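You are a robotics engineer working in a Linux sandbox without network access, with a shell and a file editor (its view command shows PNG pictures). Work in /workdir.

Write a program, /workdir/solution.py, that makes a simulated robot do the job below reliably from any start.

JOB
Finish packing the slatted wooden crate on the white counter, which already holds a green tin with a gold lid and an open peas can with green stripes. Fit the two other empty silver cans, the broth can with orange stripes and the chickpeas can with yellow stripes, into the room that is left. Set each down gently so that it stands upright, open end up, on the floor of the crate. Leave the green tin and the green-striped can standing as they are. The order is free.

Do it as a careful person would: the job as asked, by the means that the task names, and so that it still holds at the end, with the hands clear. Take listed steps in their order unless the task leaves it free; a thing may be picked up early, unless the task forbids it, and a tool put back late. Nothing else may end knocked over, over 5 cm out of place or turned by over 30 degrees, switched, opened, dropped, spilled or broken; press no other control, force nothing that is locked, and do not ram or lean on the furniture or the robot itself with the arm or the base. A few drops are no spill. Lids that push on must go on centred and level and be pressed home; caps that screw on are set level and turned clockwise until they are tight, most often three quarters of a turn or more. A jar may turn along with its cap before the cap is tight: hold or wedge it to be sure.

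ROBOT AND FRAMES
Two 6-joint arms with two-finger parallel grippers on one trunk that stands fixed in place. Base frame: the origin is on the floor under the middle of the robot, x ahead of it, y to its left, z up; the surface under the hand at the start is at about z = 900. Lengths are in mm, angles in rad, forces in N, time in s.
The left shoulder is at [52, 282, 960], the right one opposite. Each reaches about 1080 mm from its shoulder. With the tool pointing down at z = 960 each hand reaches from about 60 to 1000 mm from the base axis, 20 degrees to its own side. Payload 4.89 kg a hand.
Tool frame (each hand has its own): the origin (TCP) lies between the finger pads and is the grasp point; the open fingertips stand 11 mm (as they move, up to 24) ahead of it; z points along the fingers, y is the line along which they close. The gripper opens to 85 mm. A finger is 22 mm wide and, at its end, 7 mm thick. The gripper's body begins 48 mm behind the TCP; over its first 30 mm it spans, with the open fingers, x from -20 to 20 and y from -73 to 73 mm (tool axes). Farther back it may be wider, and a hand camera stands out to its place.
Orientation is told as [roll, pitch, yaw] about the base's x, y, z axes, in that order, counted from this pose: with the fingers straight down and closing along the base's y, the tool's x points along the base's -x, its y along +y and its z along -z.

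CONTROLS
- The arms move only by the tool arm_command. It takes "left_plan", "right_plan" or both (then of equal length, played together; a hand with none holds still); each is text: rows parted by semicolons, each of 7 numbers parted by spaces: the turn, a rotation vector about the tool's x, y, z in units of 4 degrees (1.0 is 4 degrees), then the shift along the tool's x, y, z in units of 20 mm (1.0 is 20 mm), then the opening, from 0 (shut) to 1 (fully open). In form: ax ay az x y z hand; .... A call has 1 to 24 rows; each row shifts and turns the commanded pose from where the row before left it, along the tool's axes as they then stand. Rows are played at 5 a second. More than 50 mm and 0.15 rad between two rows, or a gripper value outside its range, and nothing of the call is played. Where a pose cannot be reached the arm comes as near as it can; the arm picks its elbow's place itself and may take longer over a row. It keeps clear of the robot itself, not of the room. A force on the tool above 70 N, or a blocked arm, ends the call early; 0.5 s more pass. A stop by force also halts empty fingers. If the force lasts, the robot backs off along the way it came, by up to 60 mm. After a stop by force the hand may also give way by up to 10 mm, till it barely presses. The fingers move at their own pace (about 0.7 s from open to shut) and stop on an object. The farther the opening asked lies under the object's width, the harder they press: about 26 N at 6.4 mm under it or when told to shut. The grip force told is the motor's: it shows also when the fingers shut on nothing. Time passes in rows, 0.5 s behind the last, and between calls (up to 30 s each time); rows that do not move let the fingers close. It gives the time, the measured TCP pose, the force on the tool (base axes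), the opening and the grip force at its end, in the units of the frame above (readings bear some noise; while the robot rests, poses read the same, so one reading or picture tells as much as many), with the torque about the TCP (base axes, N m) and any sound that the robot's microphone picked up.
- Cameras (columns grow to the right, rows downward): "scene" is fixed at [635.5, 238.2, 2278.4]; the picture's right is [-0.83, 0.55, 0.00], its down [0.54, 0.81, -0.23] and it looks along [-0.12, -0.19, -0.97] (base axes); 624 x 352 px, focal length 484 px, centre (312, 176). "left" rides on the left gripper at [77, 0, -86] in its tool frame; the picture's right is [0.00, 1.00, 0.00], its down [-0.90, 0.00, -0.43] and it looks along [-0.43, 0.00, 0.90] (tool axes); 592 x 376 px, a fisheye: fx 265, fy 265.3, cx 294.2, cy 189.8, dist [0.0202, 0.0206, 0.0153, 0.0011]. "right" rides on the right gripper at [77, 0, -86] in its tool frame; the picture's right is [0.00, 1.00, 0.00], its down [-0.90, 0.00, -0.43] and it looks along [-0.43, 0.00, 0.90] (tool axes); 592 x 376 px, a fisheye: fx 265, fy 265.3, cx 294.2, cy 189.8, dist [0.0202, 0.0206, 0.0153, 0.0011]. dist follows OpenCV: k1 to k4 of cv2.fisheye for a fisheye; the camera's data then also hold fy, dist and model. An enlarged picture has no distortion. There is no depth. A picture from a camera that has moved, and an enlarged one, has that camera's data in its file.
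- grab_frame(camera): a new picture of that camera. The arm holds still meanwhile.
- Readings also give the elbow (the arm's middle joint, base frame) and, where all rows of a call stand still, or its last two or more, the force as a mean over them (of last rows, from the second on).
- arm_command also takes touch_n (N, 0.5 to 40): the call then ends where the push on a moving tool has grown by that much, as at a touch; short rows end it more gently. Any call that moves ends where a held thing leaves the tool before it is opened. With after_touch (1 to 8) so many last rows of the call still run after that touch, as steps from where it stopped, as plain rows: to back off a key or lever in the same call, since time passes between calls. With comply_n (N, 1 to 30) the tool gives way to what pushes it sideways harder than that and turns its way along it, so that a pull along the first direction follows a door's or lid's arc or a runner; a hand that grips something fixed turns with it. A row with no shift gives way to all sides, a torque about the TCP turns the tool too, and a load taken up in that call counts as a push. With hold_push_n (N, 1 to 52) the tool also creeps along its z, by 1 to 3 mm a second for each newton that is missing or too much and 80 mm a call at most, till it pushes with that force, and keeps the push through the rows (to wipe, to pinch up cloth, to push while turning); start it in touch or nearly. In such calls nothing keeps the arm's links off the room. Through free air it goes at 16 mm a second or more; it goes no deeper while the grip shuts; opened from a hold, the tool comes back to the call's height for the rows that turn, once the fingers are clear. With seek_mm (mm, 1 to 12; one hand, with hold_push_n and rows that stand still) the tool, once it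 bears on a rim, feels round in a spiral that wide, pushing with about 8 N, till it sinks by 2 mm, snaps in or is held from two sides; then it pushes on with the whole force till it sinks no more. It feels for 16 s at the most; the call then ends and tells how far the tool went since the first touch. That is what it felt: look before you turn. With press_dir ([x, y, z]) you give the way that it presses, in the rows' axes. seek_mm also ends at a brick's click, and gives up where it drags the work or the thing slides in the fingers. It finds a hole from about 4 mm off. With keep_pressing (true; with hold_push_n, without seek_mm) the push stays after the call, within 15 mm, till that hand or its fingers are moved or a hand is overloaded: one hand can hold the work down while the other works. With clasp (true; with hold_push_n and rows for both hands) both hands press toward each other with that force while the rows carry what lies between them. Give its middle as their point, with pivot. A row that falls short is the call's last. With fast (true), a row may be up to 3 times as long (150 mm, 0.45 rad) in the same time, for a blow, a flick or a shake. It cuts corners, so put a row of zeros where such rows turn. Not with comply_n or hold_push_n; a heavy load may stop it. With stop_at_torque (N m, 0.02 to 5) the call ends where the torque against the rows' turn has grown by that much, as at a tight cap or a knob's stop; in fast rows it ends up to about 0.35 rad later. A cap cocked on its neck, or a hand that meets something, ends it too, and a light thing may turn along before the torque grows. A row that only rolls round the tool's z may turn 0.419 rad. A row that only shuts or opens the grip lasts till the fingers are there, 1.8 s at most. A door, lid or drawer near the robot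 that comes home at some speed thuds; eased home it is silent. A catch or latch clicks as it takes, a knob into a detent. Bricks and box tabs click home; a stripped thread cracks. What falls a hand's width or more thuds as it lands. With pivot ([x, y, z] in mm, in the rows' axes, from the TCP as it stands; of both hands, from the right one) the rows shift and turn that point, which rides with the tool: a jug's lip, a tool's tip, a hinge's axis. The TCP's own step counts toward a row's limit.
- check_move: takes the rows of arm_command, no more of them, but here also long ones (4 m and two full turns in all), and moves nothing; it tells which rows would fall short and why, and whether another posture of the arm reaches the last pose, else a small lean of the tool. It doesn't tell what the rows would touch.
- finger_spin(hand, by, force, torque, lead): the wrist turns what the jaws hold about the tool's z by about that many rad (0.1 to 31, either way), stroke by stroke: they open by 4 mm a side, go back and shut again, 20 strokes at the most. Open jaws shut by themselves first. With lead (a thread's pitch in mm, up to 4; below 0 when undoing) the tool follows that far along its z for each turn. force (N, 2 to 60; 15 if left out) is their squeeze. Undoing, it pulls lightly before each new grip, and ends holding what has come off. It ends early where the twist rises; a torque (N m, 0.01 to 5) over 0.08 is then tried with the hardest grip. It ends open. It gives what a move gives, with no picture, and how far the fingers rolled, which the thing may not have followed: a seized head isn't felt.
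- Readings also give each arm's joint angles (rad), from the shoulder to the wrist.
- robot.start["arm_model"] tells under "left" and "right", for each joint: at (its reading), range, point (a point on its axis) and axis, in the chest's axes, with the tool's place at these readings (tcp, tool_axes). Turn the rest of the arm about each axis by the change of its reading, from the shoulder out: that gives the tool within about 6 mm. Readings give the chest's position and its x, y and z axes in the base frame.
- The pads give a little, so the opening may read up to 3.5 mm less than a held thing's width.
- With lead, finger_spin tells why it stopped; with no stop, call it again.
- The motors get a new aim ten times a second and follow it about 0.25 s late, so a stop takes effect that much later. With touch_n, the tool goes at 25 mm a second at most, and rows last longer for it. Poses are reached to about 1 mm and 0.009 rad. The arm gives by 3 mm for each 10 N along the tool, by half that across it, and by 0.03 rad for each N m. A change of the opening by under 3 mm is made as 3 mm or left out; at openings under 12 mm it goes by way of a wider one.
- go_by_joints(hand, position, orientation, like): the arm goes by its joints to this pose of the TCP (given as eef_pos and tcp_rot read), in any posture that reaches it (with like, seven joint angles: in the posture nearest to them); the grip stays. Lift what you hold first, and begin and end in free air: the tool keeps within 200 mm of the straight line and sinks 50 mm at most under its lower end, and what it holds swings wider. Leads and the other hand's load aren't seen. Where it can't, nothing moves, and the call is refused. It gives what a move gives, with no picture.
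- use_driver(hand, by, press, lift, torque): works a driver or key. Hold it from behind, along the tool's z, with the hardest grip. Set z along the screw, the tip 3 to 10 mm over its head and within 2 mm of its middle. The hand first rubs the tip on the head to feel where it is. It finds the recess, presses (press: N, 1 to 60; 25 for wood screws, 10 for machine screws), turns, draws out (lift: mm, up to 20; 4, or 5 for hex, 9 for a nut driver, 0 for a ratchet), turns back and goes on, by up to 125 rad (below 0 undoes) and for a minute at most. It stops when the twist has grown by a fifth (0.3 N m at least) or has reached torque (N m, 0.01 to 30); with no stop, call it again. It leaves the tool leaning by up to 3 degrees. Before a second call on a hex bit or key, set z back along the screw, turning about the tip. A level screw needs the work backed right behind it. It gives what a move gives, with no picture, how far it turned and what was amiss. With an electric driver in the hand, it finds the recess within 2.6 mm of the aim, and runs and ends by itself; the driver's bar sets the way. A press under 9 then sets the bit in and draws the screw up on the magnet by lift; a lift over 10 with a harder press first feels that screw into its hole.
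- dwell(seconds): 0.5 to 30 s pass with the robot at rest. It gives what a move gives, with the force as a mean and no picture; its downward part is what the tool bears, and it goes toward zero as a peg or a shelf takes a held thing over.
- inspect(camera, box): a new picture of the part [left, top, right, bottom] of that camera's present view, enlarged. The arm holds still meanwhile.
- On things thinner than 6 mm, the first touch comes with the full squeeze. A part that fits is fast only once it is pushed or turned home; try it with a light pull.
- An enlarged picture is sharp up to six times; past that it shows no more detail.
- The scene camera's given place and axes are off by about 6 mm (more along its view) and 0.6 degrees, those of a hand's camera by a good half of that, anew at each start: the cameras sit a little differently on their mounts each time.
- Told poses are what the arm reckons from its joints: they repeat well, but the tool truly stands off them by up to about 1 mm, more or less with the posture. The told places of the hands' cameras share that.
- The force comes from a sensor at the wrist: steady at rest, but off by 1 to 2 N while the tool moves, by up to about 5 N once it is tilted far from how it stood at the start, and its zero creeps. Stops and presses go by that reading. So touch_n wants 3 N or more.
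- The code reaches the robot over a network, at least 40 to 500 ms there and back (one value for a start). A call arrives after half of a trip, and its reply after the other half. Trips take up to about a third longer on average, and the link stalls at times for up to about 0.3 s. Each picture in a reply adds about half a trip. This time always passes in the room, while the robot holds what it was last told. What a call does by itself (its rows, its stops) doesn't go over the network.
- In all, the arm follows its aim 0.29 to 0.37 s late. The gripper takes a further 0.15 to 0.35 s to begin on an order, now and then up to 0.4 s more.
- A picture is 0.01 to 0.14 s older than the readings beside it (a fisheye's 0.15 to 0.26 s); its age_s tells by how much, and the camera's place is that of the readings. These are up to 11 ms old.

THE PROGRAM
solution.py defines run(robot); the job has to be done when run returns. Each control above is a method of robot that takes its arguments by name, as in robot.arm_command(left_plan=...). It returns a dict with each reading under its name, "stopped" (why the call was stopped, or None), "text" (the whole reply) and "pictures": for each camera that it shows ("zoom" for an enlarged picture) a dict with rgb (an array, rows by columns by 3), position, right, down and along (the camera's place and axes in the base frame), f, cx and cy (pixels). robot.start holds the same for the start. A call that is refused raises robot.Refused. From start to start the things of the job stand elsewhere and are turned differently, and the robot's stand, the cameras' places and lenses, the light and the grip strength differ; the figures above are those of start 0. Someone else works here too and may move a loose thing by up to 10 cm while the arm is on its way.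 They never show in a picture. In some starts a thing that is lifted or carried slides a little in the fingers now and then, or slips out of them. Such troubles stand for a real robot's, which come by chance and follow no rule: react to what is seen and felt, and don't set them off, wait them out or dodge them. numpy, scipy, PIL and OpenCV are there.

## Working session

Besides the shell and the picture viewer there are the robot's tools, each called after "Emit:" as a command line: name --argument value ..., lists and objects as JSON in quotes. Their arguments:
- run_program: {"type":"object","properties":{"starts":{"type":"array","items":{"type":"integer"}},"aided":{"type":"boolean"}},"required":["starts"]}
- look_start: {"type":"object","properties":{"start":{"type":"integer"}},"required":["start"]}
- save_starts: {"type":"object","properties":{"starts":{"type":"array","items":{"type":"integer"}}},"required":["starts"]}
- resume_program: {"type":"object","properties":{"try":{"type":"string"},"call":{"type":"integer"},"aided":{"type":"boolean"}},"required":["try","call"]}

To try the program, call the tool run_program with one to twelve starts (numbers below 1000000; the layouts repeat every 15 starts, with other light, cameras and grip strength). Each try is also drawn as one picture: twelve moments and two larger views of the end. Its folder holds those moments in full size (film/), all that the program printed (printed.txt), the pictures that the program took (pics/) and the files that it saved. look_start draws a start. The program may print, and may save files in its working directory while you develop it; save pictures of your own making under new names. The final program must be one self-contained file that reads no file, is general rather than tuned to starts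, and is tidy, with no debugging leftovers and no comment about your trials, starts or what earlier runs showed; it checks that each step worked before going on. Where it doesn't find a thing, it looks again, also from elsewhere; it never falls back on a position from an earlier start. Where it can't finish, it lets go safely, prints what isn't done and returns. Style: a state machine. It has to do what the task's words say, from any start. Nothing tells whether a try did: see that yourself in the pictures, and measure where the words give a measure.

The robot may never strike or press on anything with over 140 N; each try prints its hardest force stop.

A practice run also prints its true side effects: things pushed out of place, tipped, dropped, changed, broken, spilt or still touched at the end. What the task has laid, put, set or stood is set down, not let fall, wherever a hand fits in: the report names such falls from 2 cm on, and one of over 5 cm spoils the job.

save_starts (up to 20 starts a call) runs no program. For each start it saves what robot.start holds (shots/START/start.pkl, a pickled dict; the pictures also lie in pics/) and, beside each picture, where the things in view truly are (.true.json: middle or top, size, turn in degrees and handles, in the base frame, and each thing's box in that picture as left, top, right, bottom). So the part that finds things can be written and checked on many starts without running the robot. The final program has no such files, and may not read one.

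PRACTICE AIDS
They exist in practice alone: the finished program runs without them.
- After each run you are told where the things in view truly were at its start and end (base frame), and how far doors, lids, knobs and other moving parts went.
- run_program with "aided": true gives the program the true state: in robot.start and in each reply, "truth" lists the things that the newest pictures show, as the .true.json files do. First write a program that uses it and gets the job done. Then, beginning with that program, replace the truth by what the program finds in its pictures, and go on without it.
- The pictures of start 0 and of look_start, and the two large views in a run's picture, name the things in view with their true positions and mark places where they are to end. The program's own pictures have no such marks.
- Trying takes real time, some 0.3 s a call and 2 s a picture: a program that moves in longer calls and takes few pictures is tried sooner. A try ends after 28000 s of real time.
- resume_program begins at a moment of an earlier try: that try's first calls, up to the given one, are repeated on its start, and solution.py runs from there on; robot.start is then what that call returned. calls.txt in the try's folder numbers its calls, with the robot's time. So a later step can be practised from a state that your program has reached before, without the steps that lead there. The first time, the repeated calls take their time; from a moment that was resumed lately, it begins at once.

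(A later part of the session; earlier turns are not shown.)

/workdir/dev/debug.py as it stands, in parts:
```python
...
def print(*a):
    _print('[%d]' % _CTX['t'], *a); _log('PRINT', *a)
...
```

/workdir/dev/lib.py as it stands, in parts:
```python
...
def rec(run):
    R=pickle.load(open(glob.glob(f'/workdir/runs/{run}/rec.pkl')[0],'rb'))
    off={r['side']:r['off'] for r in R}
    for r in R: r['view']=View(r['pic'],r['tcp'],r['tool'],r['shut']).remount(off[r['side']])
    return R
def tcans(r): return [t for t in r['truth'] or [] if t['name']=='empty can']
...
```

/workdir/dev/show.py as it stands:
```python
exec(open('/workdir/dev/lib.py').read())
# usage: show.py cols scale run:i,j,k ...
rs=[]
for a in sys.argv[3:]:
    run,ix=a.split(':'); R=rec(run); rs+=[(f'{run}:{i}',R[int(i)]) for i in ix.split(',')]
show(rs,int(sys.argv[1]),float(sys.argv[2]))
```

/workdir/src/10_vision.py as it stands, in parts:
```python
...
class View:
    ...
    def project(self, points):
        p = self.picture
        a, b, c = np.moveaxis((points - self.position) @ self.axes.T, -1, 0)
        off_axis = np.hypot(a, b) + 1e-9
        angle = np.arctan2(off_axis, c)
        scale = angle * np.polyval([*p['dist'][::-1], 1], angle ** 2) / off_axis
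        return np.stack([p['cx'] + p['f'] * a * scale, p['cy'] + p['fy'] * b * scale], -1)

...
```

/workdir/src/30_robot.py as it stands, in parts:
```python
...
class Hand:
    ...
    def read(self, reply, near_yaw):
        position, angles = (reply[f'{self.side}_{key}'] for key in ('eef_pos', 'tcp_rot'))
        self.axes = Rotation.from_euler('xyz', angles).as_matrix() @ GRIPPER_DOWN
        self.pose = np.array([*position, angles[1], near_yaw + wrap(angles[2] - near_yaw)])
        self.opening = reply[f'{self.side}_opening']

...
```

Emit:
run_program --starts '[75,76,77,78,80,81,82,83]' --aided true

```text
start 75: the program ran to its end; ended at 162 s after 99 calls; force stops 0; side effects: can was dropped, not set down; picture: runs/013_start75/film.png
truly, at the start (base frame, mm): empty can middle [668.0, -305.0, 955.0], turned -47.0 degrees; crate top [660.0, 41.0, 912.0], turned -90.0 degrees; empty can middle [546.0, 343.0, 955.0], turned 47.0 degrees; empty can middle [610.0, 161.0, 967.0], turned -90.0 degrees; tea tin middle [705.0, 156.0, 969.0], turned -90.0 degrees; tin lid middle [705.0, 156.0, 1024.0], turned -90.0 degrees; slatted crate middle [660.0, 41.0, 970.0], turned -90.0 degrees; grinder switch middle [870.0, 484.0, 954.0], turned to -28.0 degrees (shut -28.0, open 28.0); tea drawer middle [673.0, 315.0, 754.0], slid to 0.0 (shut 0.0, open 400.0); dosing cup middle [800.0, 545.0, 939.0], turned -90.0 degrees; coffee grinder middle [830.0, 545.0, 988.0], turned -90.0 degrees; cutlery top drawer middle [674.0, -185.0, 754.0], slid to 0.0 (shut 0.0, open 400.0)
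truly, at the end (base frame, mm): empty can middle [550.0, -185.0, 936.0], turned 93.0 degrees; crate top [660.0, 41.0, 912.0], turned -90.0 degrees; empty can middle [546.0, 343.0, 955.0], turned 47.0 degrees; empty can middle [610.0, 161.0, 967.0], turned -90.0 degrees; tea tin middle [705.0, 156.0, 969.0], turned -90.0 degrees
truly, parts that move: grinder switch turns from -28 (shut) to 28 (open) degrees: -28 at the start, -28 to -28 on the way, -28 at the end; tea drawer slides from 0 (shut) to 400 (open) mm: 0 at the start, 0 to 0 on the way, 0 at the end; cutlery top drawer slides from 0 (shut) to 400 (open) mm: 0 at the start, 0 to 0 on the way, 0 at the end; coffee maker lid turns from 0 (shut) to 95 (open) degrees: -0 at the start, -0 to -0 on the way, -0 at the end
[66] The can has slipped out of the fingers.
[81] Not everything is seen.
[105] Not everything is seen.
[131] Not everything is seen.
[157] Not everything is seen.
[162] Not done: 2 of the two cans not seen standing in the crate.

start 76: the program ran to its end; ended at 178 s after 99 calls; force stops 0; side effects: can was dropped, not set down; picture: runs/013_start76/film.png
truly, at the start (base frame, mm): empty can middle [615.0, -365.0, 955.0], turned -103.0 degrees; crate top [660.0, 11.0, 912.0], turned -90.0 degrees; empty can middle [771.0, 262.0, 955.0], turned -144.0 degrees; empty can middle [610.0, 131.0, 967.0], turned -90.0 degrees; tea tin middle [705.0, 126.0, 969.0], turned -90.0 degrees; tin lid middle [705.0, 126.0, 1024.0], turned -90.0 degrees; slatted crate middle [660.0, 11.0, 970.0], turned -90.0 degrees; dosing cup middle [800.0, 495.0, 939.0], turned -90.0 degrees; grinder switch middle [870.0, 434.0, 954.0], turned to -28.0 degrees (shut -28.0, open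 28.0); coffee grinder middle [830.0, 495.0, 988.0], turned -90.0 degrees; tea drawer middle [673.0, 265.0, 754.0], slid to 0.0 (shut 0.0, open 400.0); cutlery top drawer middle [674.0, -235.0, 754.0], slid to 0.0 (shut 0.0, open 400.0)
truly, at the end (base frame, mm): empty can middle [468.0, -147.0, 935.0], turned 97.0 degrees; crate top [660.0, 11.0, 912.0], turned -90.0 degrees; empty can middle [771.0, 262.0, 955.0], turned -144.0 degrees; empty can middle [610.0, 131.0, 967.0], turned -90.0 degrees; tea tin middle [705.0, 126.0, 969.0], turned -90.0 degrees
truly, parts that move: grinder switch turns from -28 (shut) to 28 (open) degrees: -28 at the start, -28 to -28 on the way, -28 at the end; tea drawer slides from 0 (shut) to 400 (open) mm: 0 at the start, 0 to 0 on the way, 0 at the end; cutlery top drawer slides from 0 (shut) to 400 (open) mm: 0 at the start, 0 to 0 on the way, 0 at the end; coffee maker lid turns from 0 (shut) to 95 (open) degrees: -0 at the start, -0 to -0 on the way, -0 at the end
[71] The can has slipped out of the fingers.
[86] Not everything is seen.
[117] Not everything is seen.
[143] Not everything is seen.
[172] Not everything is seen.
[177] Not done: 2 of the two cans not seen standing in the crate.

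start 77: the program ran to its end; ended at 243 s after 134 calls; force stops 0; side effects: can was dropped, not set down; picture: runs/013_start77/film.png
truly, at the start (base frame, mm): empty can middle [634.0, -310.0, 955.0], turned -40.0 degrees; crate top [596.0, -50.0, 912.0], turned -90.0 degrees; empty can middle [638.0, 298.0, 955.0], turned 105.0 degrees; empty can middle [546.0, 70.0, 967.0], turned -90.0 degrees; tea tin middle [641.0, 65.0, 969.0], turned -90.0 degrees; slatted crate middle [596.0, -50.0, 970.0], turned -90.0 degrees; tin lid middle [641.0, 65.0, 1024.0], turned -90.0 degrees; cutlery top drawer middle [674.0, -235.0, 754.0], slid to 0.0 (shut 0.0, open 400.0)
truly, at the end (base frame, mm): empty can middle [598.0, -28.0, 967.0], turned -52.0 degrees; crate top [596.0, -50.0, 912.0], turned -90.0 degrees; empty can middle [568.0, -120.0, 948.0], turned -147.0 degrees; empty can middle [546.0, 70.0, 967.0], turned -90.0 degrees; tea tin middle [641.0, 65.0, 969.0], turned -90.0 degrees
truly, parts that move: cutlery top drawer slides from 0 (shut) to 400 (open) mm: 0 at the start, 0 to 0 on the way, 0 at the end; tea drawer slides from 0 (shut) to 400 (open) mm: 0 at the start, 0 to 0 on the way, 0 at the end; grinder switch turns from -28 (shut) to 28 (open) degrees: -28 at the start, -28 to -28 on the way, -28 at the end; coffee maker lid turns from 0 (shut) to 95 (open) degrees: -0 at the start, -0 to -0 on the way, -0 at the end
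[142] The can has slipped out of the fingers.
[158] Not everything is seen.
[185] Not everything is seen.
[210] Not everything is seen.
[236] Not everything is seen.
[243] Not done: 1 of the two cans not seen standing in the crate.

start 78: the program ran to its end; ended at 309 s after 140 calls; force stops 0; side effects: none; picture: runs/013_start78/film.png
truly, at the start (base frame, mm): empty can middle [596.0, -136.0, 955.0], turned -158.0 degrees; crate top [710.0, 154.0, 912.0], turned -90.0 degrees; empty can middle [894.0, 357.0, 955.0], turned 19.0 degrees; empty can middle [660.0, 274.0, 967.0], turned -90.0 degrees; tea tin middle [755.0, 269.0, 969.0], turned -90.0 degrees; tin lid middle [755.0, 269.0, 1024.0], turned -90.0 degrees; slatted crate middle [710.0, 154.0, 970.0], turned -90.0 degrees
truly, at the end (base frame, mm): empty can middle [711.0, 155.0, 967.0], turned -156.0 degrees; crate top [710.0, 154.0, 912.0], turned -90.0 degrees; empty can middle [710.0, 50.0, 967.0], turned -116.0 degrees; empty can middle [660.0, 274.0, 967.0], turned -90.0 degrees; tea tin middle [755.0, 269.0, 969.0], turned -90.0 degrees
truly, parts that move: tea drawer slides from 0 (shut) to 400 (open) mm: 0 at the start, 0 to 0 on the way, 0 at the end; grinder switch turns from -28 (shut) to 28 (open) degrees: -28 at the start, -28 to -28 on the way, -28 at the end; cutlery top drawer slides from 0 (shut) to 400 (open) mm: 0 at the start, 0 to 0 on the way, 0 at the end; coffee maker lid turns from 0 (shut) to 95 (open) degrees: -0 at the start, -0 to -0 on the way, -0 at the end
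[76] The hand did not get to the can.
[129] The can has slipped out of the fingers.
[308] Both cans stand in the crate.

start 80: the program ran to its end; ended at 170 s after 99 calls; force stops 0; side effects: can was dropped, not set down; picture: runs/013_start80/film.png
truly, at the start (base frame, mm): empty can middle [760.0, -275.0, 955.0], turned -2.0 degrees; crate top [660.0, 73.0, 912.0], turned -90.0 degrees; empty can middle [723.0, 315.0, 955.0], turned 160.0 degrees; empty can middle [610.0, 193.0, 967.0], turned -90.0 degrees; tea tin middle [705.0, 188.0, 969.0], turned -90.0 degrees; tin lid middle [705.0, 188.0, 1024.0], turned -90.0 degrees; slatted crate middle [660.0, 73.0, 970.0], turned -90.0 degrees; dosing cup middle [800.0, 495.0, 939.0], turned -90.0 degrees
truly, at the end (base frame, mm): empty can middle [760.0, -275.0, 955.0], turned -2.0 degrees; crate top [660.0, 73.0, 912.0], turned -90.0 degrees; empty can middle [841.0, 359.0, 936.0], turned 73.0 degrees; empty can middle [610.0, 193.0, 967.0], turned -90.0 degrees; tea tin middle [705.0, 188.0, 969.0], turned -90.0 degrees
truly, parts that move: grinder switch turns from -28 (shut) to 28 (open) degrees: -28 at the start, -28 to -28 on the way, -28 at the end; tea drawer slides from 0 (shut) to 400 (open) mm: 0 at the start, 0 to 0 on the way, 0 at the end; coffee maker switch turns from -28 (shut) to 28 (open) degrees: -28 at the start, -28 to -28 on the way, -28 at the end; coffee maker lid turns from 0 (shut) to 95 (open) degrees: -0 at the start, -0 to -0 on the way, -0 at the end
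[69] The can has slipped out of the fingers.
[85] Not everything is seen.
[108] Not everything is seen.
[136] Not everything is seen.
[163] Not everything is seen.
[169] Not done: 2 of the two cans not seen standing in the crate.

start 81: the program ran to its end; ended at 200 s after 99 calls; force stops 0; side effects: can was dropped, not set down; picture: runs/013_start81/film.png
truly, at the start (base frame, mm): empty can middle [812.0, -132.0, 955.0], turned 118.0 degrees; crate top [710.0, 119.0, 912.0], turned -90.0 degrees; empty can middle [620.0, 377.0, 955.0], turned 46.0 degrees; empty can middle [660.0, 239.0, 967.0], turned -90.0 degrees; tea tin middle [755.0, 234.0, 969.0], turned -90.0 degrees; tin lid middle [755.0, 234.0, 1024.0], turned -90.0 degrees; slatted crate middle [710.0, 119.0, 970.0], turned -90.0 degrees
truly, at the end (base frame, mm): empty can middle [812.0, -132.0, 955.0], turned 118.0 degrees; crate top [710.0, 119.0, 912.0], turned -90.0 degrees; empty can middle [643.0, 621.0, 936.0], turned 113.0 degrees; empty can middle [660.0, 239.0, 967.0], turned -90.0 degrees; tea tin middle [755.0, 234.0, 969.0], turned -90.0 degrees
truly, parts that move: grinder switch turns from -28 (shut) to 28 (open) degrees: -28 at the start, -28 to -28 on the way, -28 at the end; tea drawer slides from 0 (shut) to 400 (open) mm: 0 at the start, 0 to 0 on the way, 0 at the end
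[80] The can has slipped out of the fingers.
[100] Not everything is seen.
[132] Not everything is seen.
[165] Not everything is seen.
[193] Not everything is seen.
[200] Not done: 2 of the two cans not seen standing in the crate.

start 82: the program ran to its end; ended at 184 s after 86 calls; force stops 0; side effects: can was dropped, not set down; picture: runs/013_start82/film.png
truly, at the start (base frame, mm): empty can middle [631.0, -444.0, 955.0], turned -46.0 degrees; crate top [710.0, -195.0, 912.0], turned -90.0 degrees; empty can middle [697.0, 127.0, 955.0], turned -10.0 degrees; empty can middle [660.0, -75.0, 967.0], turned -90.0 degrees; tea tin middle [755.0, -80.0, 969.0], turned -90.0 degrees; slatted crate middle [710.0, -195.0, 970.0], turned -90.0 degrees; tin lid middle [755.0, -80.0, 1024.0], turned -90.0 degrees
truly, at the end (base frame, mm): empty can middle [692.0, -302.0, 967.0], turned -43.0 degrees; crate top [710.0, -195.0, 912.0], turned -90.0 degrees; empty can middle [722.0, -206.0, 967.0], turned -9.0 degrees; empty can middle [660.0, -75.0, 967.0], turned -90.0 degrees; tea tin middle [755.0, -80.0, 969.0], turned -90.0 degrees
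truly, parts that move: cutlery top drawer slides from 0 (shut) to 400 (open) mm: 0 at the start, 0 to 0 on the way, 0 at the end; left cafe curtain slides from 0 (shut) to 300 (open) mm: 0 at the start, 0 to 0 on the way, 0 at the end; tea drawer slides from 0 (shut) to 400 (open) mm: 0 at the start, 0 to 0 on the way, 0 at the end
[80] The can has slipped out of the fingers.
[184] Both cans stand in the crate.

start 83: the program ran to its end; ended at 234 s after 117 calls; force stops 0; side effects: none; picture: runs/013_start83/film.png
truly, at the start (base frame, mm): empty can middle [639.0, -197.0, 955.0], turned -103.0 degrees; crate top [628.0, 50.0, 912.0], turned -90.0 degrees; empty can middle [566.0, 349.0, 955.0], turned -12.0 degrees; empty can middle [578.0, 170.0, 967.0], turned -90.0 degrees; tea tin middle [673.0, 165.0, 969.0], turned -90.0 degrees; tin lid middle [673.0, 165.0, 1024.0], turned -90.0 degrees; slatted crate middle [628.0, 50.0, 970.0], turned -90.0 degrees; cutlery top drawer middle [724.0, -135.0, 754.0], slid to 0.0 (shut 0.0, open 400.0)
truly, at the end (base frame, mm): empty can middle [627.0, 54.0, 967.0], turned -105.0 degrees; crate top [628.0, 50.0, 912.0], turned -90.0 degrees; empty can middle [628.0, -54.0, 967.0], turned -11.0 degrees; empty can middle [578.0, 170.0, 967.0], turned -90.0 degrees; tea tin middle [673.0, 165.0, 969.0], turned -90.0 degrees
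truly, parts that move: cutlery top drawer slides from 0 (shut) to 400 (open) mm: 0 at the start, 0 to 0 on the way, 0 at the end; tea drawer slides from 0 (shut) to 400 (open) mm: 0 at the start, 0 to 0 on the way, 0 at the end; grinder switch turns from -28 (shut) to 28 (open) degrees: -28 at the start, -28 to -28 on the way, -28 at the end
[78] The can has slipped out of the fingers.
[234] Both cans stand in the crate.
```

```bash
cd /workdir && grep -n -B8 -A6 "did not get" runs/013_start78/log.txt | cut -c1-330; grep -A3 INJECT runs/013*/log.txt | cut -c1-200 | grep -v "^--" | grep -v TEXT | head -30; python3 - <<'E'
exec(open('/workdir/dev/lib.py').read())
R=rec('013_start75'); print([t for t in tcans(R[17])])
for s in (75,76,77,80,81):
    R=rec(f'013_start{s}'); print(s,[(i,r['side'][0],[t['centre'] for t in tcans(r) if t['tilt']>45]) for i,r in enumerate(R) if r['state']=='survey' and i>12][:9])
E
python3 dev/show.py 3 0.75 013_start75:15,16,17 013_start76:15,16,17 013_start80:15,16,17 013_start81:15,16,17
```

```text
34-  move left [ 594.   -139.5   978.      0.      1.05] gap 25 drop [710.  155.5] [ 710.    155.5   990.      0.      1.05  710.    155.5  1150.      0.      1.05]
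35-  cpu 2.5
36-APPROACH
37-  #27 t 60.0 left 18 rows  [593.7, -137.8, 1036.0] [0.005, -0.002, 1.049] op 85.1 f [-0.2, 1.1, -0.3]  
38-  #28 t 64.1 left 16 rows  [550.1, 16.8, 1103.1] [0.001, -0.056, 0.78] op 85.1 f [0.0, 0.5, -1.0]  
39-  #29 t 68.3 left 16 rows  [504.6, 170.9, 1170.5] [0.003, -0.105, 0.524] op 85.1 f [-0.3, 0.8, -0.6]  
40-  #30 t 72.4 left 16 rows  [462.0, 324.0, 1236.6] [-0.002, -0.16, 0.249] op 85.1 f [0.3, 0.7, -0.9]  
41-  #31 t 76.3 left 15 rows  [420.4, 470.2, 1299.0] [0.0, -0.209, 0.003] op 85.1 f [0.6, 0.4, -1.5]  
42:PRINT The hand did not get to the can.
43-  cpu 0.3
44-SURVEY
45-  #32 t 80.1 left 10 rows  [708.0, 219.7, 1190.6] [0.004, 0.001, -0.002] op 85.1 f [-0.2, 0.7, -0.3]  
46-  look 12 left [([596.0, -136.0, 955.0], 0), ([894.0, 357.0, 955.0], 0), ([660.0, 274.0, 967.0], 0)] cam in tool [ 76.69   0.19 -85.42]
47-  #34 t 83.6 left 7 rows  [560.8, 379.7, 1299.2] [-0.005, -0.246, 0.002] op 85.1 f [0.7, 0.7, -0.9]  
48-  look 13 left [([596.0, -136.0, 955.0], 0), ([894.0, 357.0, 955.0], 0), ([660.0, 274.0, 967.0], 0)] cam in tool [ 76.67   0.26 -85.14]
runs/013_start75/log.txt:INJECT at row 1
runs/013_start75/log.txt-  #35 t 62.8 right 5 rows  [667.5, -232.0, 1112.0] [0.0, 0.002, 1.044] op 85.2 f [0.0, -0.7, -0.6]  
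runs/013_start75/log.txt-  #36 t 64.7 right 1 rows  [667.2, -231.8, 1112.2] [0.002, 0.002, 1.044] op 0.0 f [0.0, -0.6, -0.4]  
runs/013_start75/log.txt-  #37 t 66.5 right 1 rows  [667.2, -231.8, 1112.2] [0.002, 0.002, 1.044] op 85.2 f [0.1, -0.4, -0.4]  
runs/013_start76/log.txt:INJECT at row 5
runs/013_start76/log.txt-  #35 t 67.3 right 9 rows  [649.4, -221.6, 1148.1] [-0.002, 0.004, 1.052] op 84.7 f [0.1, 0.1, 0.2]  
runs/013_start76/log.txt-  #36 t 69.3 right 1 rows  [649.3, -221.6, 1148.2] [-0.002, 0.004, 1.054] op 0.0 f [0.3, -0.2, 0.3]  
runs/013_start77/log.txt:INJECT at row 6
runs/013_start77/log.txt-  #70 t 138.1 left 10 rows  [601.3, -47.6, 1158.2] [0.003, 0.249, 1.574] op 84.8 f [-0.3, -0.3, -0.5]  
runs/013_start77/log.txt-  #71 t 140.1 left 1 rows  [601.6, -47.3, 1158.0] [0.003, 0.251, 1.574] op 0.0 f [-0.4, -0.5, -0.3]  
runs/013_start77/log.txt-  #72 t 142.0 left 1 rows  [601.6, -47.3, 1158.0] [0.003, 0.251, 1.574] op 85.1 f [-0.1, -0.8, -0.4]  
runs/013_start78/log.txt:INJECT at row 1
runs/013_start78/log.txt-  #52 t 124.9 left 5 rows  [613.1, -100.5, 1128.7] [-0.003, -0.005, 1.047] op 85.1 f [-0.5, 1.1, 0.0]  
runs/013_start78/log.txt-  #53 t 127.6 left 1 rows  [613.2, -100.2, 1128.8] [-0.004, -0.002, 1.047] op 0.0 f [-0.4, 0.8, -0.7]  
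runs/013_start78/log.txt-  #54 t 129.7 left 1 rows  [613.2, -100.2, 1128.8] [-0.004, -0.002, 1.047] op 85.1 f [-0.4, 0.7, -0.7]  
runs/013_start80/log.txt:INJECT at row 1
runs/013_start80/log.txt-  #35 t 65.9 left 5 rows  [702.7, 315.9, 1127.2] [-0.007, -0.251, -1.302] op 85.1 f [0.1, -0.1, -0.4]  
runs/013_start80/log.txt-  #36 t 67.7 left 1 rows  [702.7, 315.9, 1127.2] [-0.007, -0.251, -1.302] op 0.0 f [0.1, -0.2, -0.3]  
runs/013_start81/log.txt:INJECT at row 1
runs/013_start81/log.txt-  #35 t 76.5 left 5 rows  [638.2, 360.3, 1130.6] [-0.005, -0.001, -1.311] op 85.1 f [0.6, -0.3, -0.5]  
runs/013_start81/log.txt-  #36 t 78.7 left 1 rows  [638.3, 360.4, 1130.7] [-0.005, -0.001, -1.311] op 0.0 f [0.1, -0.2, -0.3]  
runs/013_start82/log.txt:INJECT at row 3
runs/013_start82/log.txt-  #37 t 76.6 right 7 rows  [698.8, -254.4, 1157.2] [0.0, 0.0, 1.306] op 85.3 f [0.6, 0.3, 0.5]  
runs/013_start82/log.txt-  #38 t 78.7 right 1 rows  [698.9, -254.5, 1157.2] [0.0, -0.002, 1.306] op 0.0 f [0.1, 0.1, 0.4]  
runs/013_start83/log.txt:INJECT at row 1
runs/013_start83/log.txt-  #35 t 73.4 left 5 rows  [598.5, 300.9, 1117.5] [0.004, 0.002, 1.049] op 85.1 f [-0.4, 0.5, -0.8]  
runs/013_start83/log.txt-  #36 t 76.2 left 1 rows  [598.3, 301.0, 1117.4] [0.002, 0.004, 1.049] op 0.0 f [-0.5, 0.5, -0.9]  
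runs/013_start83/log.txt-  #37 t 78.3 left 1 rows  [598.3, 301.0, 1117.3] [0.002, 0.004, 1.049] op 84.8 f [-0.5, 0.3, -0.8]  
[{'name': 'empty can', 'centre': [550.0, -185.0, 936.0], 'size': [74.0, 74.0, 110.0], 'yaw': 93.0, 'tilt': 91, 'foot_top_z': [884.0, 988.0]}, {'name': 'empty can', 'centre': [546.0, 343.0, 955.0], 'size': [74.0, 74.0, 110.0], 'yaw': 47.0, 'tilt': 0, 'foot_top_z': [900.0, 1010.0]}, {'name': 'empty can', 'centre': [610.0, 161.0, 967.0], 'size': [74.0, 74.0, 110.0], 'yaw': -90.0, 'tilt': 0, 'foot_top_z': [912.0, 1022.0]}]
75 [(15, 'r', [[550.0, -185.0, 936.0]]), (16, 'r', [[550.0, -185.0, 936.0]]), (17, 'r', [[550.0, -185.0, 936.0]]), (18, 'l', [[550.0, -185.0, 936.0]]), (19, 'l', [[550.0, -185.0, 936.0]]), (20, 'l', [[550.0, -185.0, 936.0]]), (21, 'l', [[550.0, -185.0, 936.0]]), (22, 'l', [[550.0, -185.0, 936.0]]), (23, 'l', [[550.0, -185.0, 936.0]])]
76 [(15, 'r', [[468.0, -147.0, 935.0]]), (16, 'r', [[468.0, -147.0, 935.0]]), (17, 'r', [[468.0, -147.0, 935.0]]), (18, 'l', [[468.0, -147.0, 935.0]]), (19, 'l', [[468.0, -147.0, 935.0]]), (20, 'l', [[468.0, -147.0, 935.0]]), (21, 'l', [[468.0, -147.0, 935.0]]), (22, 'l', [[468.0, -147.0, 935.0]]), (23, 'l', [[468.0, -147.0, 935.0]])]
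77 [(18, 'r', []), (19, 'r', []), (20, 'r', []), (21, 'l', []), (22, 'l', []), (23, 'l', []), (27, 'l', [[568.0, -120.0, 948.0]]), (28, 'l', [[568.0, -120.0, 948.0]]), (29, 'l', [[568.0, -120.0, 948.0]])]
80 [(15, 'l', [[841.0, 359.0, 936.0]]), (16, 'l', [[841.0, 359.0, 936.0]]), (17, 'l', [[841.0, 359.0, 936.0]]), (18, 'r', [[841.0, 359.0, 936.0]]), (19, 'r', [[841.0, 359.0, 936.0]]), (20, 'r', [[841.0, 359.0, 936.0]]), (21, 'l', [[841.0, 359.0, 936.0]]), (22, 'l', [[841.0, 359.0, 936.0]]), (23, 'l', [[841.0, 359.0, 936.0]])]
81 [(15, 'l', [[643.0, 621.0, 936.0]]), (16, 'l', [[643.0, 621.0, 936.0]]), (17, 'l', [[643.0, 621.0, 936.0]]), (18, 'r', [[643.0, 621.0, 936.0]]), (19, 'r', [[643.0, 621.0, 936.0]]), (20, 'r', [[643.0, 621.0, 936.0]]), (21, 'l', [[643.0, 621.0, 936.0]]), (22, 'l', [[643.0, 621.0, 936.0]]), (23, 'l', [[643.0, 621.0, 936.0]])]
```

View /workdir/t.png

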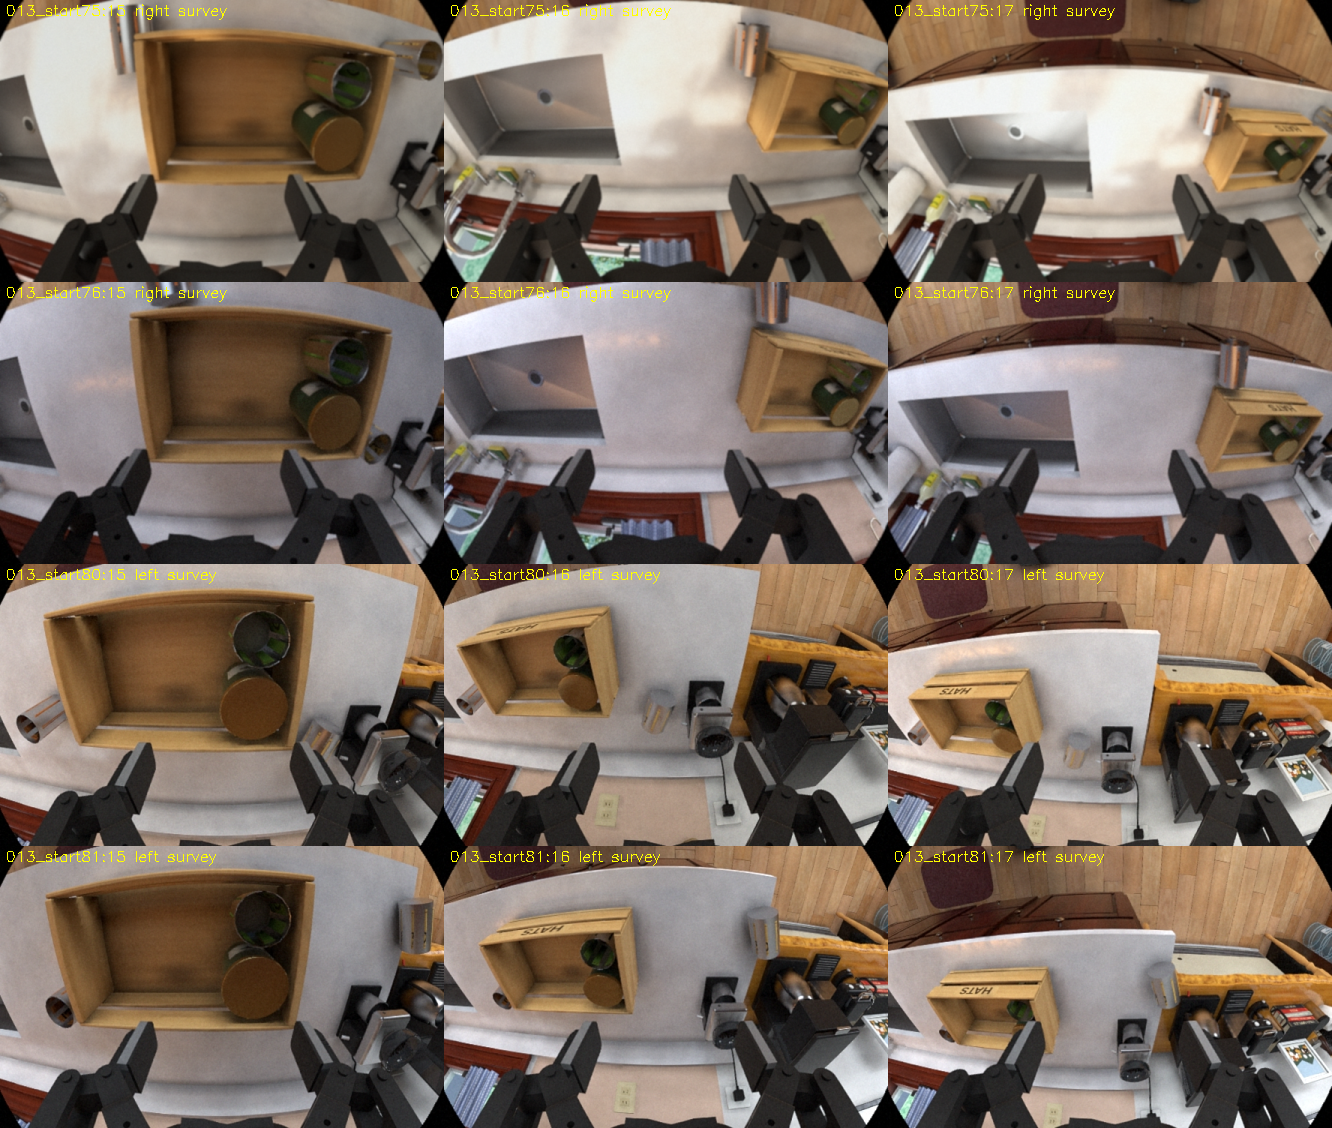

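```bash
cd /workdir && cat > dev/t9.py <<'E'
exec(open('/workdir/dev/lib.py').read())
rows=[]
for s in (75,76,77,80,81):
    R=rec(f'013_start{s}'); c=[t['centre'] for r in R for t in tcans(r) if t['tilt']>45][-1]; c=np.array(c)
    rs=[r for r in R[15:] if r['state']=='survey'][-16:]; ims=[]; seen=[]
    for r in sorted(rs,key=lambda r:np.linalg.norm(r['view'].position-c)):
        v=r['view']
        if any(np.linalg.norm(v.position-q)<20 for q in seen): continue
        seen.append(v.position)
        u=v.project(c); h=95*265/np.linalg.norm(v.position-c)
        if not(0<u[0]<592 and 0<u[1]<376): continue
        M=np.array([[h/90,0,u[0]-h],[0,h/90,u[1]-h]]); im=cv2.warpAffine(r['pic']['rgb'],M,(180,180),flags=cv2.WARP_INVERSE_MAP|cv2.INTER_CUBIC); ims.append(im)
    ims=(ims+[0*im]*7)[:7]; rows.append(np.hstack(ims))
Image.fromarray(np.vstack(rows)).save('t.png')
E
python3 dev/t9.py
```

```text
(no output)
```

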